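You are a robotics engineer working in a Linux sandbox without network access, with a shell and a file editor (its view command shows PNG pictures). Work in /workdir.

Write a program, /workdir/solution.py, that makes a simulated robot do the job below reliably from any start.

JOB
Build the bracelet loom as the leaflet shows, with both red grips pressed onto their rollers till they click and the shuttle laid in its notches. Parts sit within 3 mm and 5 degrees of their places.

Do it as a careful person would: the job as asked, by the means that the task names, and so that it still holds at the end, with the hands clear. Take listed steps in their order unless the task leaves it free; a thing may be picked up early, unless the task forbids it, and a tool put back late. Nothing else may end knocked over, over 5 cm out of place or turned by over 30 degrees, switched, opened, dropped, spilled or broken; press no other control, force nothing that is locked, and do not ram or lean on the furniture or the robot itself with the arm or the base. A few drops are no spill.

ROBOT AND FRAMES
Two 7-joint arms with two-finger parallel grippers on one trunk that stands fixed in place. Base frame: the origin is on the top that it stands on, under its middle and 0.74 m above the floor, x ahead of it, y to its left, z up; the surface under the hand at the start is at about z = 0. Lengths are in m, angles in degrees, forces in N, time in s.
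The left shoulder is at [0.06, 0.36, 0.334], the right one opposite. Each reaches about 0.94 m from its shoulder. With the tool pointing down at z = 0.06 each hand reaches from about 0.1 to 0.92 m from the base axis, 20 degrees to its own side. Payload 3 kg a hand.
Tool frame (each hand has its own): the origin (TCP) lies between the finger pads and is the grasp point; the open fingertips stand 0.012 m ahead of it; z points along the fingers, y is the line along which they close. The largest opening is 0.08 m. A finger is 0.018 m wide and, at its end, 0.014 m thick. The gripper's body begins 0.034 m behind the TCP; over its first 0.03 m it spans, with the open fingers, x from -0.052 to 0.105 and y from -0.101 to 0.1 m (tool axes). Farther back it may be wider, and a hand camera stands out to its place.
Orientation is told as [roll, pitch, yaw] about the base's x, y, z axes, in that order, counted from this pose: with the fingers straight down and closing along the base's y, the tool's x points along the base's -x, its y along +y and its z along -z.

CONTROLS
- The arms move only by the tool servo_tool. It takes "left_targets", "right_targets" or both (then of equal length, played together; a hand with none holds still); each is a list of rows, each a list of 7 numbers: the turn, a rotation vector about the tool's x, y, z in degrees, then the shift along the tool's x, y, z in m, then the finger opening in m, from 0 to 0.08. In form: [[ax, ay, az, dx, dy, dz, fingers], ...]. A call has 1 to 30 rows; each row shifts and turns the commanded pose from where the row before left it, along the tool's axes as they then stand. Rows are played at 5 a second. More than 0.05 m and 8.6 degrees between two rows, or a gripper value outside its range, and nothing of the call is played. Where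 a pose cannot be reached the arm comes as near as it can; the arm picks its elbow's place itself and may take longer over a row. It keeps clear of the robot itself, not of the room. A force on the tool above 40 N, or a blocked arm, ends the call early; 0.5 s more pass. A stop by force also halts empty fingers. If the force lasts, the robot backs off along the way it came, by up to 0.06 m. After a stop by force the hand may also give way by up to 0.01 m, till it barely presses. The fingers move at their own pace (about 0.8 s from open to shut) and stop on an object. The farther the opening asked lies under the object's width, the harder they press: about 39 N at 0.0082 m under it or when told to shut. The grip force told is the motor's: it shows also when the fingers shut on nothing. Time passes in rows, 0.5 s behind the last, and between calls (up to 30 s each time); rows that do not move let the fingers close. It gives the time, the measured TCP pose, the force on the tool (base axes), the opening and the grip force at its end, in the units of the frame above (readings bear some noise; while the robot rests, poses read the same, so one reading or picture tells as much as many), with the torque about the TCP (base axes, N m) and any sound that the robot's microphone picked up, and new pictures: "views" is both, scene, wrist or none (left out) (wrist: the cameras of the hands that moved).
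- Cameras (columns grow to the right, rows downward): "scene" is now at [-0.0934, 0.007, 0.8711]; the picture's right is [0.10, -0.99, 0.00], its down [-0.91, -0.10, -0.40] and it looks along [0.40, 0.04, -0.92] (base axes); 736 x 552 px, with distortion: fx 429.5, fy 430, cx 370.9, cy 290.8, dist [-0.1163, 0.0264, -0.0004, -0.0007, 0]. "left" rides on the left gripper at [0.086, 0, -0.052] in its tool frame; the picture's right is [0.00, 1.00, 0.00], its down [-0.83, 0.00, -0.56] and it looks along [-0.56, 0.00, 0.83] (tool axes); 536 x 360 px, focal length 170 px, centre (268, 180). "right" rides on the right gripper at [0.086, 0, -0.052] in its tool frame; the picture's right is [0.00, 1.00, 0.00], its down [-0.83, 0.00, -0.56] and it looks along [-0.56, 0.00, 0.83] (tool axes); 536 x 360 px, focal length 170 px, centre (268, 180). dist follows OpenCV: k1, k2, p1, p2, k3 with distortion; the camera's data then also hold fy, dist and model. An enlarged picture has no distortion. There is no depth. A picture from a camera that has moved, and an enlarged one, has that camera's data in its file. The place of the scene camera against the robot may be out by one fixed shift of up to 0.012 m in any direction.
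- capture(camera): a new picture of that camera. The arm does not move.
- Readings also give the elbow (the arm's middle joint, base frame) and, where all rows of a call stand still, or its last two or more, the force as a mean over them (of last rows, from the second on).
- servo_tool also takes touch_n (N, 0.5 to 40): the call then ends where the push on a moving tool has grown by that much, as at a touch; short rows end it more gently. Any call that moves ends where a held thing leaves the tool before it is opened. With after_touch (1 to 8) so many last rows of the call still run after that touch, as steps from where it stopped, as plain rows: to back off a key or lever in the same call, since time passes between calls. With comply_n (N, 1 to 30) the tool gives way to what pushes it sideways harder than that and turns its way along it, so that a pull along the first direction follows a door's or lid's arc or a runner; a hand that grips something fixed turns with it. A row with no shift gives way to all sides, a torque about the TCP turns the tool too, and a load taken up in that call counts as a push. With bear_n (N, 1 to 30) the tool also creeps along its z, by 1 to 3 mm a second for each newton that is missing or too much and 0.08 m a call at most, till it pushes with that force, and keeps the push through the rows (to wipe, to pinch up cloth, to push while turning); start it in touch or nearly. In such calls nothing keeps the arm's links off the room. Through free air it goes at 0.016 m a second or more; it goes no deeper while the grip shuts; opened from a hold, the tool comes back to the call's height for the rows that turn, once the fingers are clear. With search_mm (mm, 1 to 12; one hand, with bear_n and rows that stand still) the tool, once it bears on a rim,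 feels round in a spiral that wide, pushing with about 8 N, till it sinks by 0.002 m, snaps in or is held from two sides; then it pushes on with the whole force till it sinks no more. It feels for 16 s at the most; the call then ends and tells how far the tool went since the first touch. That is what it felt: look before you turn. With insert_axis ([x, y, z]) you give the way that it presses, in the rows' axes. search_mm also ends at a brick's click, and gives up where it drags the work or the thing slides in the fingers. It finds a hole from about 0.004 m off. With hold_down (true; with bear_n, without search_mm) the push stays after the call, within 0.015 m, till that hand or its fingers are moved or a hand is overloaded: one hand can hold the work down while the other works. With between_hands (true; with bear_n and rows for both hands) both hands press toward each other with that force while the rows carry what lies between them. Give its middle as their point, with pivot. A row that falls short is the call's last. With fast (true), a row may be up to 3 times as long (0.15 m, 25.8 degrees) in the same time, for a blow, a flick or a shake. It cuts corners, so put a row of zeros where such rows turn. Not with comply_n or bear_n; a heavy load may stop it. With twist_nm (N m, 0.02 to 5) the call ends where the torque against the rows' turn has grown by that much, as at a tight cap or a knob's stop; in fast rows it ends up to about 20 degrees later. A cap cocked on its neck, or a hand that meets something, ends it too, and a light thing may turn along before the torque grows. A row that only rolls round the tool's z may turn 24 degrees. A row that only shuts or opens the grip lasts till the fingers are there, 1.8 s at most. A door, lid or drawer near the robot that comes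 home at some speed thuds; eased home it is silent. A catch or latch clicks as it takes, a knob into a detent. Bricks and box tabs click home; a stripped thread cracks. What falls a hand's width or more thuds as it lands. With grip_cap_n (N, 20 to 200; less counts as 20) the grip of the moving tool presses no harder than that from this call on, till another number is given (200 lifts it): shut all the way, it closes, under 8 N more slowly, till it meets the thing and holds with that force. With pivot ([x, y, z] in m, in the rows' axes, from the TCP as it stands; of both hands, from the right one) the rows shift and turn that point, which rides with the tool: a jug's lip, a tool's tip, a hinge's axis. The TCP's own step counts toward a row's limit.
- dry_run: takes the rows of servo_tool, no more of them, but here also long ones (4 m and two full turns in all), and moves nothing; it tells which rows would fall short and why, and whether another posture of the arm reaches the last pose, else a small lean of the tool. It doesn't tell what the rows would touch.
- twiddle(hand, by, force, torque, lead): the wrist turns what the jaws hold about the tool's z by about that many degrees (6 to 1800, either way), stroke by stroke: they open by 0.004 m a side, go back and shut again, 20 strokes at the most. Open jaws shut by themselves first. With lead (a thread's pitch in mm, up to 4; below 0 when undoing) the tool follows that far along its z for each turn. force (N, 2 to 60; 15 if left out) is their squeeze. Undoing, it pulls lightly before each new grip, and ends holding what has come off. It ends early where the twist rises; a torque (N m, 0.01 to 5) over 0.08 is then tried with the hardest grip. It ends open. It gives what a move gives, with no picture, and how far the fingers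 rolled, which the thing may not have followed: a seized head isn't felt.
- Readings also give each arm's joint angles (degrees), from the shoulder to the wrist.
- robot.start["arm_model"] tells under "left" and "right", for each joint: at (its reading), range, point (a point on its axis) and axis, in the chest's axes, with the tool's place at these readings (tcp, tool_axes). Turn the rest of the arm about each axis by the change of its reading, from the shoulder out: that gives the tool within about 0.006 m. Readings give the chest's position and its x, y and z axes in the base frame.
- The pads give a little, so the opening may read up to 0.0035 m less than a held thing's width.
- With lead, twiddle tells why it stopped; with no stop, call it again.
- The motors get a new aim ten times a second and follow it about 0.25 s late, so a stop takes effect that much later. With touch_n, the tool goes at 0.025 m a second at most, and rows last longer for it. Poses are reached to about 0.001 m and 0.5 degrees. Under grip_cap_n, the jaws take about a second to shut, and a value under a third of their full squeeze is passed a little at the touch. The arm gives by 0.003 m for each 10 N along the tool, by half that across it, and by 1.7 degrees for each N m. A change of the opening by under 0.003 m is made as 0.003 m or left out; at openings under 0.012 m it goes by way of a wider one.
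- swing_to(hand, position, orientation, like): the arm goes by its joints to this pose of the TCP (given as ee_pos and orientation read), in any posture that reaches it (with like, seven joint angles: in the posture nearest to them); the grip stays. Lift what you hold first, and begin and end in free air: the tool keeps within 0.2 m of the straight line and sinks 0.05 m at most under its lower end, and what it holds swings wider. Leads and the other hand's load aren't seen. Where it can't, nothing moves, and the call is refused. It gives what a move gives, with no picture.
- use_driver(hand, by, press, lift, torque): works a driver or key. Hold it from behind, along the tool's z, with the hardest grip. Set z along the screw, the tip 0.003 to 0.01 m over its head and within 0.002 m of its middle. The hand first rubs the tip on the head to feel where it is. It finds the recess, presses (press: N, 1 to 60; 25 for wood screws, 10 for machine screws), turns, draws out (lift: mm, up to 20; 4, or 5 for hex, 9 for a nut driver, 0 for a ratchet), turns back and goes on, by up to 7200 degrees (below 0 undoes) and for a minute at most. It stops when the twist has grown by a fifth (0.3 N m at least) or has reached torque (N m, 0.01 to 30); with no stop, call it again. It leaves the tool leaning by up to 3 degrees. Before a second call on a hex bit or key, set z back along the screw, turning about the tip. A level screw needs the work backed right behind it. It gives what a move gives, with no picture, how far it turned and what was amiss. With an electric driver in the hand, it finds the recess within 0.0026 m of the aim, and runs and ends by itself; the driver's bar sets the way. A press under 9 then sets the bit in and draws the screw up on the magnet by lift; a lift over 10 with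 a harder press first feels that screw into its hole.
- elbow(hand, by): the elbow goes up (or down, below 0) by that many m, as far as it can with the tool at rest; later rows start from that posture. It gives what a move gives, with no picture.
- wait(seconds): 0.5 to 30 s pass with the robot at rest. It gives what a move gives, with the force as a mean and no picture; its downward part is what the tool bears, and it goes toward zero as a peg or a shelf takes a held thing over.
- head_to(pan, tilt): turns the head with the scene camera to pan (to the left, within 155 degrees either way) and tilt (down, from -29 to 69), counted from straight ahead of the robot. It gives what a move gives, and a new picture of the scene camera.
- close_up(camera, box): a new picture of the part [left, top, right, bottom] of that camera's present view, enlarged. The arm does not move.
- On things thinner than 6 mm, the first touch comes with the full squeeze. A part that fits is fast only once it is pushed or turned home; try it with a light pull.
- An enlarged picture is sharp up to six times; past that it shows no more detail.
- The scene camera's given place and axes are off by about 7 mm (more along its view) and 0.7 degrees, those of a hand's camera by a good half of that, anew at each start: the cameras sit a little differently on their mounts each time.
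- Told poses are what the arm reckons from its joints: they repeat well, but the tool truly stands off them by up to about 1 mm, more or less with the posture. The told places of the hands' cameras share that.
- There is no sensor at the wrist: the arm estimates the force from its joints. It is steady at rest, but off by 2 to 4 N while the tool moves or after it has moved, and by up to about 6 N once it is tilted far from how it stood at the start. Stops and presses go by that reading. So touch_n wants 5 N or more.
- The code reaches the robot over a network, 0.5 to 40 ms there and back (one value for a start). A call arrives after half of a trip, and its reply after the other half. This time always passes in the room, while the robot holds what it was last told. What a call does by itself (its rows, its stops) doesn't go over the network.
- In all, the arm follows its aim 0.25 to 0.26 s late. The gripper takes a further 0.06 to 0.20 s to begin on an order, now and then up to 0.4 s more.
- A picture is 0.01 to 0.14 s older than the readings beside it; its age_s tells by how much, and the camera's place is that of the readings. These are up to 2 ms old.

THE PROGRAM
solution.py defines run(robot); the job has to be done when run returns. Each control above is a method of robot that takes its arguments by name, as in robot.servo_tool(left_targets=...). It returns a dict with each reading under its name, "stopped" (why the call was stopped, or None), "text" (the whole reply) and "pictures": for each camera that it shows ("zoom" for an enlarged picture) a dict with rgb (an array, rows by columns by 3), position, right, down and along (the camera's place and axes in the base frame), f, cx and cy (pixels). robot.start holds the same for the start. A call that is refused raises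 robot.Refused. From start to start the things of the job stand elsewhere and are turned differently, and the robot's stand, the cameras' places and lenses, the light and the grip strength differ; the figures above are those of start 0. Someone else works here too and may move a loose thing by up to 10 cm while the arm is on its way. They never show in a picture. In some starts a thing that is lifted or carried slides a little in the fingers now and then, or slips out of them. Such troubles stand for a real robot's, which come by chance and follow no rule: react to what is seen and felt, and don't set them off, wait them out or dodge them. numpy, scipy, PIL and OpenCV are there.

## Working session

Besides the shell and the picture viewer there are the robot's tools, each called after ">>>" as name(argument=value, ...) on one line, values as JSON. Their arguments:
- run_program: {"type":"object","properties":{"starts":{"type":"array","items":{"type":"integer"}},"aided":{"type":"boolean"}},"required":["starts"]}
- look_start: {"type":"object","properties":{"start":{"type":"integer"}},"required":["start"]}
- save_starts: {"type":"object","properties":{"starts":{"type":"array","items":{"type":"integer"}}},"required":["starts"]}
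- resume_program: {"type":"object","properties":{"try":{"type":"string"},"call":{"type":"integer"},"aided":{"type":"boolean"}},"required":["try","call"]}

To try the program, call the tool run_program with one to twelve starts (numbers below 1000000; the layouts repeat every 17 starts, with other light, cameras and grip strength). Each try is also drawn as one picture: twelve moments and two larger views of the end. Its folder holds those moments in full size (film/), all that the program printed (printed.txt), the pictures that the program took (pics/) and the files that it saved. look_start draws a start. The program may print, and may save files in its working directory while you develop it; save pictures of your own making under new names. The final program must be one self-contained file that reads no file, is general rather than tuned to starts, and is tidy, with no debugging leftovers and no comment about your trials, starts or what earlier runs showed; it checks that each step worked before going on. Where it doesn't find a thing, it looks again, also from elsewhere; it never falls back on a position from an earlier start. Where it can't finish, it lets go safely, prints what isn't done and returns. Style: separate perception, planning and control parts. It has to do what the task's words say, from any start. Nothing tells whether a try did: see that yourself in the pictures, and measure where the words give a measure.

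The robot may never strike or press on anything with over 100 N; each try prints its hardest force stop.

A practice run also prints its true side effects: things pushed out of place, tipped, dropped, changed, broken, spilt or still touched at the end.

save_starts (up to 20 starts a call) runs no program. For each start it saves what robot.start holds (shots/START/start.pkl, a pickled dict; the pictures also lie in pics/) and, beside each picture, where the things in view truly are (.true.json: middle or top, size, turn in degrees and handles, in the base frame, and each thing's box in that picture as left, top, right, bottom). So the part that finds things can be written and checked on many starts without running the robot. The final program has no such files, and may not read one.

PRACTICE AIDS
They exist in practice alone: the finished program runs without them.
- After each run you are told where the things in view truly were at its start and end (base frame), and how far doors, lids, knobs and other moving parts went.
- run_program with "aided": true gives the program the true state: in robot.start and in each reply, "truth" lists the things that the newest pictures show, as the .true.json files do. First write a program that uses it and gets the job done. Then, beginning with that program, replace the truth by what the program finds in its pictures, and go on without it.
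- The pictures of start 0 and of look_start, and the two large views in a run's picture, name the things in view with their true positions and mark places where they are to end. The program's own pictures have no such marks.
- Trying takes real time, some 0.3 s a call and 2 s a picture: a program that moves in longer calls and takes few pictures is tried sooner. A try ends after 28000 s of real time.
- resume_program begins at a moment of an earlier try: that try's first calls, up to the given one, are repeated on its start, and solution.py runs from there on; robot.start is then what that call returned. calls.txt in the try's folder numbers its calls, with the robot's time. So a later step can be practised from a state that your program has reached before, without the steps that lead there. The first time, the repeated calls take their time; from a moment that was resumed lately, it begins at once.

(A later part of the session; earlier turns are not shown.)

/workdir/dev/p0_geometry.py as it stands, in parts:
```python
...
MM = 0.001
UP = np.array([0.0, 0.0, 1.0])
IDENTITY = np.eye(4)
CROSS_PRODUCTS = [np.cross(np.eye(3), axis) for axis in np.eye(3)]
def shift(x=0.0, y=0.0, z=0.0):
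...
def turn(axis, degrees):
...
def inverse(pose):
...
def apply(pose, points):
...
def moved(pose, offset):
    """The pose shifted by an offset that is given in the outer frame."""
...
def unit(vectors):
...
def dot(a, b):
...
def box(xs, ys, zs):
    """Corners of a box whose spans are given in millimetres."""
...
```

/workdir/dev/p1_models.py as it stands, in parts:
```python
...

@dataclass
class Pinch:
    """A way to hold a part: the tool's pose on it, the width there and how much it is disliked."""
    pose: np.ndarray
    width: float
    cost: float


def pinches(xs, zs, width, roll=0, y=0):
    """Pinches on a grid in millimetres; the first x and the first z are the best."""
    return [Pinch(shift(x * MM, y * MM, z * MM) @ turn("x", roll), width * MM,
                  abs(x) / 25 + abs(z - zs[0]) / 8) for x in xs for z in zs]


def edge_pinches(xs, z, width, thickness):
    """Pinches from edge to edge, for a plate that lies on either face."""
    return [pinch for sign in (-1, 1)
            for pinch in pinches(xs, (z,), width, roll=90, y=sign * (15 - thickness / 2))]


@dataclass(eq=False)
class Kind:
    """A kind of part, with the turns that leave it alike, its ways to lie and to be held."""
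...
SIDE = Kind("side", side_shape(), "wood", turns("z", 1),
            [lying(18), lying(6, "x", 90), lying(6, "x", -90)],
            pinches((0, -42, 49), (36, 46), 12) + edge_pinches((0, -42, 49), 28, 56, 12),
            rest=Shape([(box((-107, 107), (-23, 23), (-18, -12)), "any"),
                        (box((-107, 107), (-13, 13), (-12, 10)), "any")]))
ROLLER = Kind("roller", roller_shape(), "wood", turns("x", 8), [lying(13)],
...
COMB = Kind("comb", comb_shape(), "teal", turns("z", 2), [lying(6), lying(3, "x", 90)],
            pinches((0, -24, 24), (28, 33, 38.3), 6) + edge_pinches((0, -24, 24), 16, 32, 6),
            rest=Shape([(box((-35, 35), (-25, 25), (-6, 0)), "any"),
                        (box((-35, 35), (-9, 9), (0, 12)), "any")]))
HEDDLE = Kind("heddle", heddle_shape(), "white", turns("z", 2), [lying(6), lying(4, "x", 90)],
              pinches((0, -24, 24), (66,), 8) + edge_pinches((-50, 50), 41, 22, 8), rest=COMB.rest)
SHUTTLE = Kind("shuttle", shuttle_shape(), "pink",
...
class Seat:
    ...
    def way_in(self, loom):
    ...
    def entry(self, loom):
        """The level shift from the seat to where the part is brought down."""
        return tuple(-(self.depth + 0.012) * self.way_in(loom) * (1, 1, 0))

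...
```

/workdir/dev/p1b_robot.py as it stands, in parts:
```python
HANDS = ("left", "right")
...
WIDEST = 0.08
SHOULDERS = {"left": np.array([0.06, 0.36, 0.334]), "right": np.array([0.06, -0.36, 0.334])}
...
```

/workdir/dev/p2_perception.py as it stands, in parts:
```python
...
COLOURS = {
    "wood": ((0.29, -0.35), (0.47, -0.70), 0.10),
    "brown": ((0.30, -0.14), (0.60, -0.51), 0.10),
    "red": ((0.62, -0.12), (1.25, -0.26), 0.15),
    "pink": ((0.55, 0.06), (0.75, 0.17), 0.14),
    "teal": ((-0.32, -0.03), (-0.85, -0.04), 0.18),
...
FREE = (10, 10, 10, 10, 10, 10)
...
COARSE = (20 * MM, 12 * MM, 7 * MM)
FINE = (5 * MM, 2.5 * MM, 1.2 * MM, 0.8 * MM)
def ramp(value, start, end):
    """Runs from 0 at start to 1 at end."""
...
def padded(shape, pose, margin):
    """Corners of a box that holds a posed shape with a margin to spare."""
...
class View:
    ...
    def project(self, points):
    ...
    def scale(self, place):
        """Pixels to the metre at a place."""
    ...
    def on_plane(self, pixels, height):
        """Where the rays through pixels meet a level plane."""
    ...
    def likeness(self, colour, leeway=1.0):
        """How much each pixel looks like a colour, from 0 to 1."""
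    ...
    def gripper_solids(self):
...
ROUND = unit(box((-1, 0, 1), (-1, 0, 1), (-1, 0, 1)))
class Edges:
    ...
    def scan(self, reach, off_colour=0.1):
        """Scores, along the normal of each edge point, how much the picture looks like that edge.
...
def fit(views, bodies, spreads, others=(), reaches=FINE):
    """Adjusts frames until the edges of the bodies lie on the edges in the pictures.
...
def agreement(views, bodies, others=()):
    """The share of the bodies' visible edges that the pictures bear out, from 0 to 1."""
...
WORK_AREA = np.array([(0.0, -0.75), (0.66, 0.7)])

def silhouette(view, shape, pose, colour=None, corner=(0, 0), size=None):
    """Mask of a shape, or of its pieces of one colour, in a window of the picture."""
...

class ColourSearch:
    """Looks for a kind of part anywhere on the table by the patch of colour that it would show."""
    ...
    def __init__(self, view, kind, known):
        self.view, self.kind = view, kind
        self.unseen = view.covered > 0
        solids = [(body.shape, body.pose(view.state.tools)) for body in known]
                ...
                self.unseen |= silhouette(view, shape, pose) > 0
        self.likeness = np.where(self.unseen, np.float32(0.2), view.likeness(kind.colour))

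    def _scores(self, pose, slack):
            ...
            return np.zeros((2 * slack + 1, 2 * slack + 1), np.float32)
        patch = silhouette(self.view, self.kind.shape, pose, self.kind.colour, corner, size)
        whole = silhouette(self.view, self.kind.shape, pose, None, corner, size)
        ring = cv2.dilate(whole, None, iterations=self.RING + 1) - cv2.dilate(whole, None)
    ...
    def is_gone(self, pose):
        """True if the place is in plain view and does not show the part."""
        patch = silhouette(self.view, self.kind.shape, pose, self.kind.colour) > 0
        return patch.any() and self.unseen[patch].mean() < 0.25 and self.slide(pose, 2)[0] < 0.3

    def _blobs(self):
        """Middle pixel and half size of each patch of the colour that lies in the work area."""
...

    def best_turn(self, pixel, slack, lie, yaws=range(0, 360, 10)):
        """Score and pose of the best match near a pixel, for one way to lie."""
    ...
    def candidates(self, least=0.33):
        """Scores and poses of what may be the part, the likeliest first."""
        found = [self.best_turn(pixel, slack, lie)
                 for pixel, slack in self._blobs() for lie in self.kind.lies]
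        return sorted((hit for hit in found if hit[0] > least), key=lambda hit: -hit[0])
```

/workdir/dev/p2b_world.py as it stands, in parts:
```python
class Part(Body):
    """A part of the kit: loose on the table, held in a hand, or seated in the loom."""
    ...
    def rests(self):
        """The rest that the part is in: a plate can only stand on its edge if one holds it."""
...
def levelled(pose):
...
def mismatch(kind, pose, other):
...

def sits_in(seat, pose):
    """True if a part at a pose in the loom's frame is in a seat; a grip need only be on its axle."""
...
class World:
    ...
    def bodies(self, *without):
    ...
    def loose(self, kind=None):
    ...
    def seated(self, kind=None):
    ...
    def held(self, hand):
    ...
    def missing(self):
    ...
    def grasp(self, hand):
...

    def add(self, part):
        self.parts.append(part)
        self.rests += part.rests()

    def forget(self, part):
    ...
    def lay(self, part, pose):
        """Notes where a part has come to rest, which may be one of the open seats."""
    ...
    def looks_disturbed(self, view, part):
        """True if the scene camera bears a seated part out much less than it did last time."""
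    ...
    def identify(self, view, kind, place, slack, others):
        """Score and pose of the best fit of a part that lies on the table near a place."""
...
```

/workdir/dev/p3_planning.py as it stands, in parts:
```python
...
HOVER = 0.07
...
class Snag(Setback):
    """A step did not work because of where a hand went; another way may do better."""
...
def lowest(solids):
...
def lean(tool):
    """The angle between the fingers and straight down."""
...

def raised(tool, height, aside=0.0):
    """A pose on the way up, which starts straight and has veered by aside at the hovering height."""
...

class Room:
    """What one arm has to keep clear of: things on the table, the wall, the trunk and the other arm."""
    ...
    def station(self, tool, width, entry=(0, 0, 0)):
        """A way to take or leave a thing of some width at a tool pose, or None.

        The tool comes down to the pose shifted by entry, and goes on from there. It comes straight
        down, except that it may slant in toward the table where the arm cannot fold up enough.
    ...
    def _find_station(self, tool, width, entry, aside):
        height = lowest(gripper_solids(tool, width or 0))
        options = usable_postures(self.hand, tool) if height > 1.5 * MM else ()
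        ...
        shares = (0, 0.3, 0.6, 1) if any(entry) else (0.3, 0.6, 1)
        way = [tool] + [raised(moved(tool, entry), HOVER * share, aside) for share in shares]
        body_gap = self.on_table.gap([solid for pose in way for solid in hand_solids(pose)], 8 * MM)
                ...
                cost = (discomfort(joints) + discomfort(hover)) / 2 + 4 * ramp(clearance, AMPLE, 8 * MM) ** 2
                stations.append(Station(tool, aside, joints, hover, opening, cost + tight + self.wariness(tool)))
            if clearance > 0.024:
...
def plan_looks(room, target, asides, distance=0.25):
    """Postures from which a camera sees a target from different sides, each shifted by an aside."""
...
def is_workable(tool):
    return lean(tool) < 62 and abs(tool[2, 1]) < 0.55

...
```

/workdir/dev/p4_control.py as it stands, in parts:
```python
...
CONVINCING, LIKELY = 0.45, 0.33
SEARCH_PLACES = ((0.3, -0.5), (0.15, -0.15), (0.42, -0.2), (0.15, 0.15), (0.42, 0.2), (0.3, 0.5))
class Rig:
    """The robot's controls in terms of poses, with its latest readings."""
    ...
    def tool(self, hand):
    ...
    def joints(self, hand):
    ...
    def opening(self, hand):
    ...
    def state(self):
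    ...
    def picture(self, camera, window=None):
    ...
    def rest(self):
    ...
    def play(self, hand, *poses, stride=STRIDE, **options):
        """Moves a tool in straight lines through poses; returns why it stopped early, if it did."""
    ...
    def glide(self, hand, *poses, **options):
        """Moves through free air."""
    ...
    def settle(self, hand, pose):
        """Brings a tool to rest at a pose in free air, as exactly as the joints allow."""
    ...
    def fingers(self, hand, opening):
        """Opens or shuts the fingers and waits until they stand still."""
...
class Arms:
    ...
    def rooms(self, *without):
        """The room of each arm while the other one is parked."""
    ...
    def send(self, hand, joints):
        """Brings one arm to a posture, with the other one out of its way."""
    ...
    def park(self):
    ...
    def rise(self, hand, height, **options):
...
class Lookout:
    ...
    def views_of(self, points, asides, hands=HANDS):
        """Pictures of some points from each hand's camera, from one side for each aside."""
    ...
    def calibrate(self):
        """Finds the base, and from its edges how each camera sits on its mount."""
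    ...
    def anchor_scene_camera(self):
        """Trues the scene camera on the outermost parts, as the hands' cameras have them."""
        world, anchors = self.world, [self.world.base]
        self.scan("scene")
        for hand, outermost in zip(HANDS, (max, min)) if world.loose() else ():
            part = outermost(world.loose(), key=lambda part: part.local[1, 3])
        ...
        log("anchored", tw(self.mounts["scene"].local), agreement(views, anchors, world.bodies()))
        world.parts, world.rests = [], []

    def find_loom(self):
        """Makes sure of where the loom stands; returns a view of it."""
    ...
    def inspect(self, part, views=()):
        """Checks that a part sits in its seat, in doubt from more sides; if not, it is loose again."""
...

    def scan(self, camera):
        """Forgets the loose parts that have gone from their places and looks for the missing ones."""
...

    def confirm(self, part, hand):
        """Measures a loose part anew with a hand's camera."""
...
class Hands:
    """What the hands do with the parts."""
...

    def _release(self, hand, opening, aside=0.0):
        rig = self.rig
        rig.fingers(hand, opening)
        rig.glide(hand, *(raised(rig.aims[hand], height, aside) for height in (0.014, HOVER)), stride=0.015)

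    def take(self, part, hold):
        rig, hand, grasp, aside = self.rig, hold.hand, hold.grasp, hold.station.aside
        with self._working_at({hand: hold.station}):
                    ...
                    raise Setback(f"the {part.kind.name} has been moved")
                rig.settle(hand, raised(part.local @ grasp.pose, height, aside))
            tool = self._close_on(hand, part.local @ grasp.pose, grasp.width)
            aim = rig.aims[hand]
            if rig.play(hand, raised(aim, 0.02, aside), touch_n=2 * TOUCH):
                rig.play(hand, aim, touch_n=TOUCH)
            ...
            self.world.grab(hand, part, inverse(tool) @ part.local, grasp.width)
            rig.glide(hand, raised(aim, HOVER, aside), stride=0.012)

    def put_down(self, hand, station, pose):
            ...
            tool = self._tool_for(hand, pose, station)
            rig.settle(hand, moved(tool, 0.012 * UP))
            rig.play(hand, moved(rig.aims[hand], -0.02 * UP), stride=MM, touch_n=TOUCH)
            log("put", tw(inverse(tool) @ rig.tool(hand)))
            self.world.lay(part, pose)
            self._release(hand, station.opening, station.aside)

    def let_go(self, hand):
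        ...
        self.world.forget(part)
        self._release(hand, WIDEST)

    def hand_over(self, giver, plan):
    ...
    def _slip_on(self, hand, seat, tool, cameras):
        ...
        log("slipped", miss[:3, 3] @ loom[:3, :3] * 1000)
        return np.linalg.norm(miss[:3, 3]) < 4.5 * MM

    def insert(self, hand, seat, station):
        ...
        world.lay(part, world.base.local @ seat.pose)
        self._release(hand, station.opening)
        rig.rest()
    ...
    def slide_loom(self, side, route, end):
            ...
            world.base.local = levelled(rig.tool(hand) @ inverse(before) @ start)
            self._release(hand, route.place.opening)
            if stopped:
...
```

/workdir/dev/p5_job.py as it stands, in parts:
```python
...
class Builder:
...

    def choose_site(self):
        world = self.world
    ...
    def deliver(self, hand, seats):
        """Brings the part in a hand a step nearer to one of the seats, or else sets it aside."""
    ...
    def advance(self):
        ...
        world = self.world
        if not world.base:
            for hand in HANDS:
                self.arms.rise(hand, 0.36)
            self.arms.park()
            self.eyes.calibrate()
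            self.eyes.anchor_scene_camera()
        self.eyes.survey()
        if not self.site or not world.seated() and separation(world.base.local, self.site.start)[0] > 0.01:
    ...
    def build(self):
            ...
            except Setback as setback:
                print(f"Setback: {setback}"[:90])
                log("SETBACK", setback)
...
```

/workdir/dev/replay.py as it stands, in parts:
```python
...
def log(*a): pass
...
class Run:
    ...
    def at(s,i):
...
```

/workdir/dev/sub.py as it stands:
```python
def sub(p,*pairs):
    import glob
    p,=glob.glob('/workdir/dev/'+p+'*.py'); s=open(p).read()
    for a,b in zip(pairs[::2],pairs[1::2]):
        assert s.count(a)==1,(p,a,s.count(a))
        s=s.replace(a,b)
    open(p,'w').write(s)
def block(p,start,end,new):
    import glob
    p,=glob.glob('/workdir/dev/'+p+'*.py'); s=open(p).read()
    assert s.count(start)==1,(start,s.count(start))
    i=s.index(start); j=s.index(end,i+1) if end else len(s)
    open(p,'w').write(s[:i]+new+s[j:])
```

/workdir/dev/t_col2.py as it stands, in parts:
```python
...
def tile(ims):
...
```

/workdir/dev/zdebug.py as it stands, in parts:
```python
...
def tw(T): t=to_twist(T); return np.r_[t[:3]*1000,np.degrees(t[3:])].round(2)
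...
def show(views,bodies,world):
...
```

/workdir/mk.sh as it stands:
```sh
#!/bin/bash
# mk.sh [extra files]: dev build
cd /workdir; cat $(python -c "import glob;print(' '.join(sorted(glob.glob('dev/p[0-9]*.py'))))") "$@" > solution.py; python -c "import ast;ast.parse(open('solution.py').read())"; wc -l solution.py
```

```bash
cd /workdir && cat > /tmp/e4.py <<'EOF'
exec(open('dev/sub.py').read())
# ---- perception
block('p2_','def silhouette(','class ColourSearch:','''def silhouette(view, shape, pose, colours=COLOURS, corner=(0, 0), size=None):
    """Mask of a shape, or of its pieces of some colours, in a window of the picture."""
    mask = np.zeros((view.size if size is None else size)[::-1], np.uint8)
    for corners, colour in zip(shape.pieces, shape.colours):
        if colour in colours:
            outline = (view.outline(apply(pose, corners)) - corner) * 16
            cv2.fillConvexPoly(mask, outline.round().astype(np.int32), 1, shift=4)
    return mask


def covering(view, bodies, colours=COLOURS):
    """Mask of the robot and of some bodies, or of their pieces of some colours."""
    mask = view.covered.copy()
    for shape, pose in [(body.shape, body.pose(view.state.tools)) for body in bodies] + view.gripper_solids():
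        if apply(inverse(view.pose()) @ pose, shape.corners)[:, 2].min() > 0.01:
            mask |= silhouette(view, shape, pose, colours)
    return mask


def unexplained(view, colour, known):
    """Mask of where a view shows a colour that none of the known bodies accounts for."""
    explained = cv2.dilate(covering(view, known, (colour, "any")), None, iterations=2)
    mask = np.uint8(view.likeness(colour) > 0.5) & ~explained
    return cv2.morphologyEx(mask, cv2.MORPH_OPEN, np.ones((2, 2)))


def patches(view, mask, radius):
    """Middle pixel and half size of each patch that may be a part of some radius, the largest first."""
    stats = cv2.connectedComponentsWithStats(np.uint8(mask))[2][1:]
    for left, top, width, height, area in sorted(stats, key=lambda patch: -patch[4]):
        pixel = np.array([left + width / 2, top + height / 2])
        place = view.on_plane(pixel, 0.02)
        inside = (WORK_AREA[0] < place[:2]).all() and (place[:2] < WORK_AREA[1]).all()
        if inside and area > max(12, (0.2 * radius * view.scale(place)) ** 2):
            yield pixel, min(60, max(width, height) // 2 + 2)


''')
block('p2_','        self.unseen = view.covered > 0','        self.likeness = np.where','        self.unseen = covering(view, known) > 0\n')
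block('p2_','    def _blobs(self):','    def best_turn(','')
sub('p2_','pose, self.kind.colour, corner, size)','pose, [self.kind.colour], corner, size)',
 'pose, None, corner, size)','pose, COLOURS, corner, size)',
 'pose, self.kind.colour) > 0','pose, [self.kind.colour]) > 0',
 '''        found = [self.best_turn(pixel, slack, lie)
                 for pixel, slack in self._blobs() for lie in self.kind.lies]
        return sorted((hit for hit in found if hit[0] > least), key=lambda hit: -hit[0])
''','''        found = [self.best_turn(pixel, slack, lie)
                 for pixel, slack in patches(self.view, self.likeness > 0.5, self.kind.shape.radius)
                 for lie in self.kind.lies]
        return sorted((hit for hit in found if hit[0] > least), key=lambda hit: -hit[0])


class StraySearch:
    """Looks in several views for a part near a place, where it may lie on other things at any slant."""

    SAMPLES = 120

    def __init__(self, views, shape, place, known):
        self.shape, self.place, self.random = shape, place, np.random.default_rng(0)
        telling = np.flatnonzero(~np.isin(shape.edge_colours, ("any", "steel")))
        chosen = self.random.choice(telling, self.SAMPLES, replace=False)
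        self.clues, self.count = [], len(views) * self.SAMPLES
        for view, colour in itertools.product(views, np.unique(shape.edge_colours[chosen])):
            points = shape.edge_points[chosen][shape.edge_colours[chosen] == colour]
            distances = cv2.distanceTransform(1 - unexplained(view, colour, known), cv2.DIST_L2, 3)
            self.clues.append((view, points, distances / view.scale(place), covering(view, known)))

    def scores(self, poses, blur=3 * MM):
        """For each pose the share of the part that falls on its colour; what may be hidden counts less."""
        total = 0.0
        for view, points, distances, covered in self.clues:
            placed = points @ poses[:, :3, :3].transpose(0, 2, 1) + poses[:, None, :3, 3]
            columns, rows = view.project(placed).clip(0, view.size - 1).round().astype(int).T
            total += np.maximum(ramp(distances[rows, columns], blur, 0), 0.35 * covered[rows, columns]).sum(axis=0)
        return total / self.count

    def _jolted(self, poses, shifts, rotations):
        jolts = np.tile(IDENTITY, (len(poses), 1, 1))
        jolts[:, :3, :3], jolts[:, :3, 3] = rotations.as_matrix(), shifts + self.shape.middle
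        return poses @ jolts @ shift(*-self.shape.middle)

    def candidates(self, starts=3000, climbers=150):
        """Poses that random climbs from many starts end at, the likeliest first."""
        random, radius = self.random, self.shape.radius
        spans = self.shape.high - self.shape.middle
        levers = np.sqrt(spans @ spans - spans ** 2)
        poses = self._jolted(np.tile(shift(*self.place - self.shape.middle), (starts, 1, 1)),
                             random.normal(0, 0.02 + radius / 6, (starts, 3)), Rotation.random(starts, random))
        poses = poses[np.argsort(-self.scores(poses, 0.04))[:climbers]]
        for blur in np.geomspace(0.04, 3 * MM, 25):
            scores = self.scores(poses, blur)
            for _ in range(12):
                shifts, arcs = random.normal(0, blur / 4, (2, climbers, 3))
                trials = self._jolted(poses, shifts, Rotation.from_rotvec(arcs / levers))
                gains = np.maximum(self.scores(trials, blur) - scores, 0)
                poses[gains > 0], scores = trials[gains > 0], scores + gains
        return poses[np.argsort(-scores)]
''')
sub('p1_','''(-18, -12)), "any"),
                        (box((-107, 107), (-13, 13), (-12, 10)), "any")]''','''(-18, -12)), "steel"),
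                        (box((-107, 107), (-13, 13), (-12, 10)), "steel")]''',
 '''(-6, 0)), "any"),
                        (box((-35, 35), (-9, 9), (0, 12)), "any")]''','''(-6, 0)), "steel"),
                        (box((-35, 35), (-9, 9), (0, 12)), "steel")]''',
 'pinches((0, -42, 49), (36, 46), 12) + edge_pinches((0, -42, 49), 28, 56, 12)','pinches((0, -42, 49, -85, 85), (36, 46, 16), 12)\n            + edge_pinches((0, -42, 49, -119, 119), 28, 56, 12)',
 'pinches((0, -24, 24), (28, 33, 38.3), 6) + edge_pinches((0, -24, 24), 16, 32, 6)','pinches((0, -24, 24), (28, 33, 38.3, 4), 6) + pinches((-52, 52), (20,), 6)\n            + edge_pinches((0, -24, 24), 16, 32, 6) + edge_pinches((-55, 55), 14, 28, 6)',
 'pinches((0, -24, 24), (66,), 8) + edge_pinches((-50, 50), 41, 22, 8), rest=COMB.rest)','pinches((0, -24, 24), (66, 6), 8) + pinches((-50, 50), (41,), 8)\n              + edge_pinches((-50, 50), 41, 22, 8), rest=COMB.rest)',
 'abs(x) / 25 + abs(z - zs[0]) / 8)','abs(x) / 25 + min(2, abs(z - zs[0]) / 8))')
# ---- world
sub('p2b','def sits_in(','''def settled(kind, pose):
    """The pose made to lie exactly on the table, if it nearly does."""
    for lie, twin in itertools.product(kind.lies, kind.twins):
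        flat = levelled(pose @ twin @ inverse(lie)) @ lie
        if np.linalg.norm(apply(flat - pose @ twin, kind.shape.corners), axis=1).max() < 5 * MM:
            return flat
    return pose


def distinct(kind, poses, count):
    """The first few poses that differ clearly from all before them."""
    chosen = []
    for pose in poses:
        if len(chosen) < count and all(mismatch(kind, pose, other)[1] > 25 for other in chosen):
            chosen.append(pose)
    return chosen


def sits_in(''')
s=open('dev/p2b_world.py').read()
open('dev/p2b_world.py','w').write(s+'''
    def locate(self, views, kind, place):
        """Score and pose of the best fit of a part that lies anyhow near a place."""
        search, middle = StraySearch(views, kind.shape, place, self.bodies()), shift(*kind.shape.middle)
        flips = [middle @ turn(axis, 180) @ inverse(middle) for axis in "xyz"]

        def trial(pose):
            part = Part(kind, pose)
            fit(views[:4], [part], {part: FREE}, self.bodies(), COARSE[2:] + FINE)
            return agreement(views[:4], [part], self.bodies()) * search.scores(part.local[None])[0], part.local

        trials = [trial(pose) for pose in distinct(kind, search.candidates(), 6)]
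        _, best = max(trials, key=lambda found: found[0])
        trials += [trial(best @ flip) for flip in flips]
        log("locate", kind.name, *[round(float(t[0]), 2) for t in trials])
        score, best = max(trials, key=lambda found: found[0])
        return score, settled(kind, best)
''')
# ---- planning
block('p3','def raised(','class Room:','''@dataclass
class Lane:
    """The way up from a tool pose: it runs at a slant, and may veer off once it is clear of the table."""
    slant: np.ndarray
    veer: np.ndarray

    def above(self, tool, height):
        return moved(tool, height * (UP + self.slant) + ramp(height, 0.015, HOVER) * self.veer)


@dataclass
class Station:
    """A tool pose to work at, and the posture above it from which it is reached."""
    tool: np.ndarray
    lane: Lane
    joints: np.ndarray
    hover_joints: np.ndarray
    opening: float
    cost: float


''')
block('p3','        The tool comes down to the pose shifted by entry','        height = lowest(gripper_solids(tool, width or 0))','''        The tool comes down to the pose shifted by entry, and goes on from there. Open fingers come
        down along their pads, and from farther out where the arm cannot fold up enough.
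        """
        key = (*(tool[:3].ravel() * 2000).round(), width, *entry)
        if key not in self._stations:
            closing, outward = tool[:3, 1] * bool(width), (tool[:3, 3] - SHOULDERS[self.hand]) * LEVEL
            slant = closing * LEVEL * closing[2] / (closing[2] ** 2 - 1)
            found = self._find_station(tool, width, entry, Lane(slant, 0 * outward))
            if not found and tool[2, 3] < 0.025 and np.linalg.norm(outward) < 0.24:
                found = self._find_station(tool, width, entry, Lane(slant, 0.05 * unit(outward)))
            self._stations[key] = found
        return self._stations[key]

    def _find_station(self, tool, width, entry, lane):
''')
sub('p3','raised(moved(tool, entry), HOVER * share, aside)','lane.above(moved(tool, entry), HOVER * share)','Station(tool, aside, joints','Station(tool, lane, joints',
 'abs(tool[2, 1]) < 0.55','abs(tool[2, 1]) < 0.75')
sub('p0','UP = np.array([0.0, 0.0, 1.0])\n','UP, LEVEL = np.array([0.0, 0.0, 1.0]), np.array([1.0, 1.0, 0.0])\n')
sub('p1_','self.way_in(loom) * (1, 1, 0)','self.way_in(loom) * LEVEL')
# ---- control
sub('p4','''    def _release(self, hand, opening, aside=0.0):
        rig = self.rig
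        rig.fingers(hand, opening)
        rig.glide(hand, *(raised(rig.aims[hand], height, aside) for height in (0.014, HOVER)), stride=0.015)
''','''    def _release(self, hand, station):
        rig = self.rig
        rig.fingers(hand, station.opening)
        rig.glide(hand, *(station.lane.above(rig.aims[hand], height) for height in (0.014, HOVER)), stride=0.015)
''','rig, hand, grasp, aside = self.rig, hold.hand, hold.grasp, hold.station.aside','rig, hand, grasp, lane = self.rig, hold.hand, hold.grasp, hold.station.lane',
 'raised(part.local @ grasp.pose, height, aside)','lane.above(part.local @ grasp.pose, height)',
 'raised(aim, 0.02, aside)','lane.above(aim, 0.02)','raised(aim, HOVER, aside)','lane.above(aim, HOVER)',
 'rig.settle(hand, moved(tool, 0.012 * UP))','rig.glide(hand, station.lane.above(tool, 0.015))\n            rig.settle(hand, moved(tool, 0.008 * UP))',
 'moved(rig.aims[hand], -0.02 * UP), stride=MM','moved(rig.aims[hand], -0.016 * UP), stride=MM',
 'self._release(hand, station.opening, station.aside)','self._release(hand, station)',
 '        self._release(hand, WIDEST)\n','        rig.fingers(hand, WIDEST)\n        rig.glide(hand, moved(rig.aims[hand], HOVER * UP), stride=0.015)\n',
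 'self._release(hand, station.opening)','self._release(hand, station)','self._release(hand, route.place.opening)','self._release(hand, route.place)',
 'np.linalg.norm(miss[:3, 3]) < 4.5 * MM','np.linalg.norm(miss[:3, 3]) < seat.depth / 2',
 '''        self.scan("scene")
        for hand, outermost''','''        self.take_stock()
        for hand, outermost''',
 '''        world.parts, world.rests = [], []

''','''
''')
block('p4','    def scan(self, camera):','    def confirm(','''    def take_stock(self):
        """Finds the parts afresh, as they lie on the table or stand in their rests."""
        self.arms.park()
        world, overview = self.world, self.view("scene")
        world.parts, world.rests = [], []
        for kind in world.missing():
            others = world.bodies(*world.rests)
            for _, pose in ColourSearch(overview, kind, others).candidates()[:3]:
                close = self.view("scene", padded(kind.shape, pose, 0.02))
                score, pose = world.identify(close, kind, apply(pose, kind.shape.middle), 0.012, others)
                log("found", kind.name, round(score, 2), tw(pose))
                if score > CONVINCING:
                    world.add(kind, pose)
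                    break

    def hunt(self, overview):
        """Follows up the patches of a missing part's colour in a view, each from several sides."""
        world = self.world
        for kind in world.missing():
            leads = patches(overview, unexplained(overview, kind.colour, world.bodies()), kind.shape.radius)
            for pixel, _ in itertools.islice(leads, 3):
                place = overview.on_plane(pixel, 0.03)
                around = place + (kind.shape.radius + 0.05) * ROUND
                views = self.views_of(around, (0, 0))
                self.arms.park()
                score, pose = world.locate([*views, self.view("scene", around)], kind, place)
                log("HUNTED", kind.name, len(views), round(score, 2), tw(pose), place, true_miss(self.rig, kind, pose))
                show(views, [Part(kind, pose)], world)
                if score > LIKELY:
                    world.add(kind, pose)
                    break

    def search(self):
        """Looks over the table with the hands' cameras for as long as a part is missing."""
        for x, y in SEARCH_PLACES:
            for hand in (HANDS if y > 0 else HANDS[::-1]) if self.world.missing() else ():
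                looks = plan_looks(self.arms.rooms()[hand], np.array([x, y, 0]), (0,), 0.3)
                if looks and not self.world.held(hand):
                    self.arms.send(hand, looks[0])
                    self.rig.rest()
                    self.hunt(self.view(hand))
                    break

    def survey(self):
        """Brings the world up to date with the arms out of the way."""
        world = self.world
        self.arms.park()
        view = self.find_loom()
        for part in world.seated():
            if world.looks_disturbed(view, part):
                self.inspect(part)
        log("scene seats", *[round(float(part.last_agreement), 2) for part in self.world.seated()])
        overview = self.view("scene")
        for part in world.loose():
            if ColourSearch(overview, part.kind, world.bodies(part, *world.rests)).is_gone(part.local):
                log("gone", part.kind.name)
                world.forget(part)
        self.hunt(overview)
        self.search()

''')
sub('p2b','''    def add(self, part):
        self.parts.append(part)
        self.rests += part.rests()
''','''    def add(self, kind, pose):
        part = Part(kind, pose)
        self.parts.append(part)
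        self.rests += part.rests()
        self.lay(part, pose)
''')
sub('p5','''        if not world.base:
            for hand in HANDS:
                self.arms.rise(hand, 0.36)
            self.arms.park()
            self.eyes.calibrate()
            self.eyes.anchor_scene_camera()
''','''        if not self.site:
            self.get_bearings()
''','''    def choose_site(self):''','''    def get_bearings(self):
        if not self.world.base:
            for hand in HANDS:
                self.arms.rise(hand, 0.36)
            self.arms.park()
            self.eyes.calibrate()
        self.eyes.anchor_scene_camera()
        self.eyes.take_stock()

    def choose_site(self):''')
sub('zdebug','#END\n','''#END
def true_miss(rig,kind,pose):
    m=apply(pose,kind.shape.middle); c=[np.array(t['middle'])-m for t in getattr(rig,'truth',None) or [] if t['name'].split()[-1]==kind.name and 'middle' in t]
    return 'TRUEMISS '+str((min(c,key=np.linalg.norm)*1000).round(1)) if c else 'no truth'
''')
EOF
python /tmp/e4.py && ./mk.sh dev/zdebug.py && python - <<'EOF'
exec(open('dev/replay.py').read())
r=Run('026_start16'); print(r.W[57][1][:2]); print([t['name'] for t in r.W[57][1]])
EOF
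```

```text
2777 solution.py
[{'name': 'loom base', 'centre': [0.374, 0.054, 0.011], 'size': [0.28, 0.132, 0.022], 'yaw': -65.0, 'tilt': 0, 'foot_top_z': [0.0, 0.022]}, {'name': 'loom side', 'centre': [0.43, 0.395, 0.034], 'size': [0.26, 0.012, 0.068], 'yaw': -65.0, 'tilt': 90, 'foot_top_z': [0.028, 0.04]}]
['loom base', 'loom side', 'warp roller', 'warp comb', 'loom side', 'warp roller', 'warp comb', 'heddle', 'shuttle', 'roller grip', 'roller grip', 'parts rest']
```

```bash
cd /workdir && cat > /tmp/e5.py <<'EOF'
exec(open('dev/sub.py').read())
sub('zdebug',"""c=[np.array(t['middle'])-m for t in getattr(rig,'truth',None) or [] if t['name'].split()[-1]==kind.name and 'middle' in t]
    return 'TRUEMISS '+str((min(c,key=np.linalg.norm)*1000).round(1)) if c else 'no truth'""","""c=[(np.array(t['centre'])-m,t) for t in getattr(rig,'truth',None) or [] if t['name'].split()[-1]==kind.name]
    if not c: return 'no truth'
    d,t=min(c,key=lambda x:np.linalg.norm(x[0])); return f"TRUEMISS {(d*1000).round(1)} z{t['centre'][2]} tilt{t['tilt']}\"""")
EOF
python /tmp/e5.py; sed -i 's/w.add(Part(k,\(.*\)))$/w.add(k,\1)/' dev/t_awk.py
cat > dev/zdrop.py <<'EOF'


# ---- dev only: lets go of parts on purpose, to practise the recovery ----
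_RNG=[]; _DROPPED={}; _DUE=[None]
_P={'side':.5,'roller':.4,'grip':.25,'comb':.5,'heddle':.6,'shuttle':.6}
def _drop(hands,hand):
    rig=hands.rig; log('TESTDROP',hands.world.held(hand).kind.name,rig.tool(hand)[:3,3])
    rig.fingers(hand,min(.08,rig.opening(hand)+.006)); rig.fingers(hand,0); raise Snag('test drop')
_take0=Hands.take
def _take(self,part,hold):
    _take0(self,part,hold)
    if not _RNG: _RNG.append(np.random.default_rng(int(abs(self.world.base.local[0,3])*1e9)))
    r=_RNG[0]; _DUE[0]=None
    if _DROPPED.get(part.kind.name,0)<1 and r.random()<_P[part.kind.name]:
        _DROPPED[part.kind.name]=1; u=r.random(); h=hold.hand
        if u<.45:
            self.rig.play(h,moved(self.rig.aims[h],r.normal(0,.005,3)*LEVEL)@turn('x',r.normal(0,4))@turn('y',r.normal(0,4))); _drop(self,h)
        _DUE[0]=(h,1.0 if u>.8 else r.uniform(.2,1))
Hands.take=_take
_swing0=Rig.swing
def _swing(self,hand,joints):
    if _DUE[0] and _DUE[0][0]==hand and _B[0].world.held(hand):
        s=_DUE[0][1]; _DUE[0]=None; _swing0(self,hand,self.joints(hand)*(1-s)+s*joints); _drop(_B[0].hands,hand)
    _swing0(self,hand,joints)
Rig.swing=_swing
PATIENCE=8
EOF
./mk.sh dev/zdebug.py dev/zdrop.py; python - <<'EOF'
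exec(open('dev/replay.py').read())
def log(*a): print(*a)
r=Run('026_start16'); w=r.at(57); v=r.view(57); o=r.view(56)
for pixel,_ in patches(o, unexplained(o,'wood',w.bodies()),SIDE.shape.radius):
    p=o.on_plane(pixel,.03); t=time.time(); s,T=w.locate([v],SIDE,p); print(p,s,apply(T,SIDE.shape.middle),T[2],time.time()-t)
EOF
```

```text
2804 solution.py
locate side 0.25 0.17 0.42 0.57 0.37 0.19 0.52 0.52 0.58
[0.43  0.398 0.03 ] 0.5758208080902371 [ 0.471  0.446 -0.058] [ 0.545  0.601 -0.585 -0.045] 0.905083417892456
```

```bash
cd /workdir && cat > /tmp/e6.py <<'EOF'
exec(open('dev/sub.py').read())
sub('p2_','''            total += np.maximum(ramp(distances[rows, columns], blur, 0), 0.35 * covered[rows, columns]).sum(axis=0)
''','''            support = np.maximum(ramp(distances[rows, columns], blur, 0), 0.35 * covered[rows, columns])
            total += dot(support.T, ramp(placed[..., 2], -blur, 0))
''')
EOF
python /tmp/e6.py; ./mk.sh dev/zdebug.py dev/zdrop.py; python - <<'EOF'
exec(open('dev/replay.py').read())
def log(*a): print(*a)
r=Run('026_start16'); w=r.at(57); v=r.view(57); o=r.view(56)
for pixel,_ in patches(o, unexplained(o,'wood',w.bodies()),SIDE.shape.radius):
    p=o.on_plane(pixel,.03); t=time.time(); s,T=w.locate([v],SIDE,p); print(p,s,apply(T,SIDE.shape.middle),T[2],time.time()-t)
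EOF
sed -i 's/print(f"Setback: {setback}"\[:90\])/print(f"Setback: {setback}")/' dev/p5_job.py; cat >> dev/zdebug.py <<'EOF'
_print=print
def print(*a,**k):
    if 'file' in k: _print(*a,**k)
    elif not a[0].startswith('Setback'): _print(' '.join(a)[:60])
EOF
./mk.sh dev/zdebug.py dev/zdrop.py
```

```text
2805 solution.py
locate side 0.21 0.27 0.31 0.27 0.24 0.19 0.24 0.25 0.32
[0.43  0.398 0.03 ] 0.32276438252096024 [0.388 0.332 0.11 ] [0.719 0.671 0.183 0.106] 1.1552979946136475
2809 solution.py
```

>>> run_program(starts=[16,2,11,15], aided=true)

```text
start 16: the program ran to its end; ended at 1192 s after 836 calls; force stops 0; side effects: none; picture: runs/027_start16/film.png
truly, at the start (base frame, m): loom base middle [0.374, 0.054, 0.011], turned -65.0 degrees; loom side middle [0.402, 0.383, 0.04], turned -67.0 degrees; warp roller middle [0.276, -0.326, 0.013], turned -87.0 degrees; warp comb middle [0.328, -0.181, 0.022], turned -95.0 degrees; loom side middle [0.462, 0.408, 0.04], turned -67.0 degrees; warp roller middle [0.265, -0.398, 0.013], turned -75.0 degrees; warp comb middle [0.378, -0.186, 0.022], turned -95.0 degrees; heddle middle [0.433, -0.19, 0.042], turned -95.0 degrees; shuttle middle [0.304, 0.406, 0.009], turned 94.0 degrees; roller grip middle [0.24, -0.222, 0.011], turned -26.0 degrees; roller grip middle [0.186, 0.059, 0.011], turned 147.0 degrees; leaflet middle [0.61, 0.019, 0.133], turned -91.0 degrees; parts rest middle [0.432, 0.396, 0.014], turned -67.0 degrees; parts rest middle [0.381, -0.186, 0.009], turned -95.0 degrees
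truly, at the end (base frame, m): loom base middle [0.374, 0.054, 0.011], turned -65.0 degrees; loom side middle [0.415, 0.074, 0.044], turned -65.0 degrees; warp roller middle [0.411, -0.044, 0.057], turned -65.0 degrees; warp comb middle [0.347, 0.114, 0.074], turned -155.0 degrees; loom side middle [0.333, 0.036, 0.044], turned -65.0 degrees; warp roller middle [0.323, 0.147, 0.057], turned -65.0 degrees; warp comb middle [0.401, -0.004, 0.074], turned -155.0 degrees; heddle middle [0.367, 0.071, 0.066], turned -155.0 degrees; shuttle middle [0.385, 0.031, 0.074], turned -155.0 degrees; roller grip middle [0.272, 0.123, 0.057], turned -65.0 degrees; roller grip middle [0.359, -0.068, 0.057], turned -65.0 degrees; parts rest middle [0.432, 0.396, 0.014], turned -67.0 degrees
The loom is built.

start 2: the program ran to its end; ended at 938 s after 679 calls; force stops 0; side effects: none; picture: runs/027_start2/film.png
truly, at the start (base frame, m): loom base middle [0.311, 0.144, 0.011], turned 173.0 degrees; loom side middle [0.413, 0.439, 0.04], turned -100.0 degrees; warp roller middle [0.273, -0.238, 0.013], turned -91.0 degrees; warp comb middle [0.38, -0.12, 0.022], turned -100.0 degrees; loom side middle [0.477, 0.428, 0.04], turned -100.0 degrees; warp roller middle [0.411, -0.299, 0.013], turned -114.0 degrees; warp comb middle [0.43, -0.128, 0.022], turned -100.0 degrees; heddle middle [0.484, -0.137, 0.042], turned -100.0 degrees; shuttle middle [0.263, 0.34, 0.009], turned 38.0 degrees; roller grip middle [0.197, -0.045, 0.011], turned 17.0 degrees; roller grip middle [0.319, 0.018, 0.011], turned -22.0 degrees; leaflet middle [0.634, 0.15, 0.133], turned -90.0 degrees; parts rest middle [0.445, 0.434, 0.014], turned -100.0 degrees; parts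 rest middle [0.432, -0.129, 0.009], turned -100.0 degrees
truly, at the end (base frame, m): loom base middle [0.311, 0.144, 0.011], turned 173.0 degrees; loom side middle [0.316, 0.189, 0.044], turned -7.0 degrees; warp roller middle [0.413, 0.124, 0.057], turned -7.0 degrees; warp comb middle [0.375, 0.136, 0.074], turned -97.0 degrees; loom side middle [0.304, 0.099, 0.044], turned -7.0 degrees; warp roller middle [0.205, 0.15, 0.057], turned 173.0 degrees; warp comb middle [0.245, 0.153, 0.074], turned -97.0 degrees; heddle middle [0.292, 0.147, 0.066], turned -97.0 degrees; shuttle middle [0.263, 0.331, 0.009], turned 24.0 degrees; roller grip middle [0.198, 0.094, 0.057], turned 173.0 degrees; roller grip middle [0.406, 0.067, 0.057], turned 173.0 degrees; parts rest middle [0.444, 0.434, 0.014], turned -99.0 degrees
Not done: the shuttle is not fitted

start 11: the program ran to its end; ended at 250 s after 165 calls; force stops 0; side effects: none; picture: runs/027_start11/film.png
truly, at the start (base frame, m): loom base middle [0.325, 0.01, 0.011], turned 144.0 degrees; loom side middle [0.367, 0.366, 0.04], turned -102.0 degrees; warp roller middle [0.372, -0.325, 0.013], turned -99.0 degrees; warp comb middle [0.33, -0.217, 0.022], turned -91.0 degrees; loom side middle [0.43, 0.353, 0.04], turned -102.0 degrees; warp roller middle [0.32, -0.431, 0.013], turned -124.0 degrees; warp comb middle [0.38, -0.218, 0.022], turned -91.0 degrees; heddle middle [0.435, -0.22, 0.042], turned -91.0 degrees; shuttle middle [0.315, 0.183, 0.009], turned -4.0 degrees; roller grip middle [0.227, -0.326, 0.011], turned -165.0 degrees; roller grip middle [0.24, -0.199, 0.011], turned -48.0 degrees; leaflet middle [0.609, -0.055, 0.133], turned -91.0 degrees; parts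 rest middle [0.383, -0.219, 0.009], turned -91.0 degrees; parts rest middle [0.399, 0.36, 0.014], turned -102.0 degrees
truly, at the end (base frame, m): loom base middle [0.325, 0.01, 0.011], turned 144.0 degrees; loom side middle [0.352, 0.046, 0.044], turned -36.0 degrees; warp roller middle [0.372, -0.325, 0.013], turned -99.0 degrees; warp comb middle [0.33, -0.217, 0.022], turned -91.0 degrees; loom side middle [0.477, 0.334, 0.009], turned -103.0 degrees; warp roller middle [0.32, -0.431, 0.013], turned -124.0 degrees; warp comb middle [0.38, -0.218, 0.022], turned -91.0 degrees; heddle middle [0.435, -0.22, 0.042], turned -91.0 degrees; shuttle middle [0.315, 0.183, 0.009], turned -4.0 degrees; roller grip middle [0.227, -0.326, 0.011], turned -165.0 degrees; roller grip middle [0.24, -0.199, 0.011], turned -48.0 degrees; parts rest middle [0.399, 0.36, 0.014], turned -102.0 degrees
Not done: the front side is not fitted; the left roller is n

start 15: the program ran to its end; ended at 454 s after 223 calls; force stops 0; side effects: none; picture: runs/027_start15/film.png
truly, at the start (base frame, m): loom base middle [0.288, -0.049, 0.011], turned -15.0 degrees; loom side middle [0.36, 0.303, 0.04], turned -80.0 degrees; warp roller middle [0.484, -0.389, 0.013], turned -68.0 degrees; warp comb middle [0.381, -0.264, 0.022], turned -90.0 degrees; loom side middle [0.424, 0.314, 0.04], turned -80.0 degrees; warp roller middle [0.299, -0.515, 0.013], turned -98.0 degrees; warp comb middle [0.431, -0.264, 0.022], turned -90.0 degrees; heddle middle [0.486, -0.264, 0.042], turned -90.0 degrees; shuttle middle [0.261, 0.224, 0.009], turned -108.0 degrees; roller grip middle [0.208, -0.275, 0.011], turned 77.0 degrees; roller grip middle [0.286, -0.253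, 0.011], turned -47.0 degrees; leaflet middle [0.622, -0.036, 0.133], turned -90.0 degrees; parts rest middle [0.434, -0.264, 0.009], turned -90.0 degrees; parts rest middle [0.392, 0.308, 0.014], turned -80.0 degrees
truly, at the end (base frame, m): loom base middle [0.288, -0.049, 0.011], turned -15.0 degrees; loom side middle [0.338, 0.298, 0.04], turned -76.0 degrees; warp roller middle [0.484, -0.389, 0.013], turned -68.0 degrees; warp comb middle [0.381, -0.264, 0.022], turned -90.0 degrees; loom side middle [0.393, 0.21, 0.033], turned -76.0 degrees; warp roller middle [0.299, -0.515, 0.013], turned -98.0 degrees; warp comb middle [0.431, -0.264, 0.022], turned -90.0 degrees; heddle middle [0.486, -0.264, 0.042], turned -90.0 degrees; shuttle middle [0.261, 0.224, 0.009], turned -108.0 degrees; roller grip middle [0.208, -0.275, 0.011], turned 77.0 degrees; roller grip middle [0.286, -0.253, 0.011], turned -47.0 degrees; parts rest middle [0.371, 0.306, 0.014], turned -76.0 degrees; parts rest middle [0.434, -0.264, 0.009], turned -90.0 degrees
Not done: the back side is not fitted; the front side is not
```

```bash
cd /workdir && cat > brief.sh <<'EOF'
#!/bin/bash
# brief.sh runs...: one paragraph per run
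for R in "$@"; do echo "## $R $(grep -oE '^  #[0-9]+ t[0-9]+' $R/log.txt | tail -1) $(grep CHECKPOINT $R/log.txt | tail -1)"; grep -E "^(=====|SETBACK|SLID|gone|EXAMINE|searched|HUNTED|TESTDROP|deliver.*(None|stage))|left the tool" $R/log.txt | grep -vE "SETBACK (test drop|.*left the tool)" | sed -E 's/===== //; s/.*(#[0-9]+) .*left the tool.*/DROP\1/; s/ lean 0//; s/ +/ /g; s/(searched [-0-9.]+).*/\1/; s/^(HUNTED [^[]*)\[[^]]*\] \[[^]]*\] (TRUEMISS )?/\1/; s/^(TESTDROP).*/\1/; s/SETBACK the/!/; s/SETBACK/!/; s/deliver [a-z]+ [a-z]+ \(([0-9.]+), .lean., None.*/handover \1/; s/deliver [a-z]+ [a-z]+ \(([0-9.]+).*stage.*/stage/; s/deliver .* None/letgo/; s/left/L/g; s/right/R/g' | cut -c1-${W:-80} | uniq -c | sed -E 's/^ +1 //; s/^ +([0-9]+) /\1x /' | tr '\n' ';'; echo; done
EOF
./brief.sh runs/027_*; grep -h "^locate" runs/027_*/log.txt | head -40
```

```text
## runs/027_start11   #141 t238 CHECKPOINT 164 cpu 93
back side L 0.1;TESTDROP;HUNTED side 4 0.72 [ 0.7 -0.3 -0.5] z0.009 tilt96;back side R 1.1 lean 15;8x ! no side can be taken;
## runs/027_start15   #223 t454 CHECKPOINT 213 cpu 205
back side L 0.2;TESTDROP;HUNTED side 4 0.49 [-3.8 -1. -2.4] z0.033 tilt39;back side L 5.0 lean 30;! side is not where it was;HUNTED side 4 0.49 [-3.8 -0.2 -3.2] z0.033 tilt39;back side L 4.8 lean 30;! side is not where it was;HUNTED side 4 0.49 [-3.9 -1.2 -1.9] z0.033 tilt39;front side R 5.3 lean 30;! side is not where it was;HUNTED side 4 0.49 [-3.7 -0.5 -2.6] z0.033 tilt39;front side R 4.7 lean 25;! side has been moved;front side R 0.6;! R hand touched something on its way in;front side L 1.3 lean 15;! side has been moved;front side L 1.5 lean 15;! L hand touched something on its way in;
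## runs/027_start16   #836 t1191 CHECKPOINT 808 cpu 223
back side L 0.1;TESTDROP;HUNTED side 4 0.75 [-0.2 -0. 0.9] z0.038 tilt2;back side L 2.2;front side L 0.3 lean 2;R roller L 0.7;TESTDROP;HUNTED roller 4 0.74 [ 1.5 -1.4 -0. ] z0.013 tilt90;R roller L 0.6;L roller L 2.9 lean 15;R grip L 7.2 lean 35;squeeze R grip 0.9;L grip R 10.1 lean 55;TESTDROP;HUNTED grip 4 0.78 [0.1 0.4 0.5] z0.011 tilt0;L grip R 10.4 lean 55;squeeze L grip 1.0;L comb L 2.1;TESTDROP;HUNTED comb 4 0.78 [ 0.3 -0.2 0. ] z0.022 tilt0;L comb L 2.1;R comb R 2.2;EXAMINE R comb 0.87 [-0.12 -0.34 0.29 -0.11 -0.02 0.01];heddle R 0.2;TESTDROP;HUNTED heddle 4 0.62 [ 0.1 0.2 -0. ] z0.004 tilt90;heddle R 9.3;handover 6.6;shuttle R 3.2;TESTDROP;HUNTED shuttle 4 0.74 [ 0. -0.8 0.4] z0.009 tilt0;shuttle R 1.6;EXAMINE L roller 0.82 [ 1.13 0.02 -0.38 11.43 0.2 -0.21];
## runs/027_start2   #659 t920 CHECKPOINT 678 cpu 167
front side L 0.1;TESTDROP;HUNTED side 4 0.76 [ 0.2 -0.4 -0.1] z0.038 tilt2;back side L 3.5 lean 2;front side L 0.1;L roller R 0.4;TESTDROP;HUNTED roller 4 0.76 [ 1.3 -0.6 -0. ] z0.013 tilt90;R roller L 0.4;L roller R 0.5;R grip L 6.5 lean 35;squeeze R grip 0.6;L grip L 6.8 lean 45;squeeze L grip 2.4;R comb R 1.9;SLID;! comb has slid in the fingers or its place has moved;L comb R 2.3;heddle R 0.3;TESTDROP;HUNTED heddle 0 0.27 [490.5 221.5 -45.8] z0.04 tilt7;HUNTED heddle 4 0.8 [-0.6 -0.4 1.2] z0.04 tilt7;heddle R 0.4 lean 7;shuttle R 2.3;TESTDROP;HUNTED shuttle 4 0.71 [-0.5 -0.4 0.5] z0.009 tilt0;7x ! no shuttle can be taken;
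locate side 0.25 0.72 0.23 0.31 0.23 0.51 0.25 0.26 0.65
locate side 0.42 0.43 0.49 0.37 0.24 0.13 0.37 0.33 0.45
locate side 0.41 0.42 0.49 0.4 0.24 0.24 0.37 0.37 0.46
locate side 0.44 0.42 0.49 0.38 0.21 0.25 0.37 0.38 0.47
locate side 0.43 0.42 0.38 0.49 0.23 0.24 0.36 0.37 0.45
locate side 0.75 0.61 0.73 0.6 0.48 0.21 0.61 0.6 0.73
locate roller 0.73 0.63 0.7 0.64 0.54 0.57 0.74 0.37 0.36
locate grip 0.78 0.33 0.37 0.34 0.34 0.33 0.77 0.42 0.41
locate comb 0.65 0.77 0.65 0.49 0.19 0.16 0.65 0.66 0.78
locate heddle 0.6 0.34 0.32 0.31 0.22 0.32 0.42 0.41 0.62
locate shuttle 0.62 0.7 0.25 0.74 0.67 0.41 0.74 0.73 0.74
locate side 0.76 0.6 0.62 0.72 0.68 0.27 0.62 0.6 0.71
locate roller 0.75 0.68 0.68 0.76 0.75 0.45 0.76 0.39 0.39
locate heddle 0.05 0.05 0.09 0.19 0.02 0.08 0.27 0.27 0.25
locate heddle 0.77 0.6 0.56 0.42 0.33 0.28 0.6 0.59 0.8
locate shuttle 0.7 0.29 0.71 0.7 0.45 0.35 0.7 0.68 0.68
```

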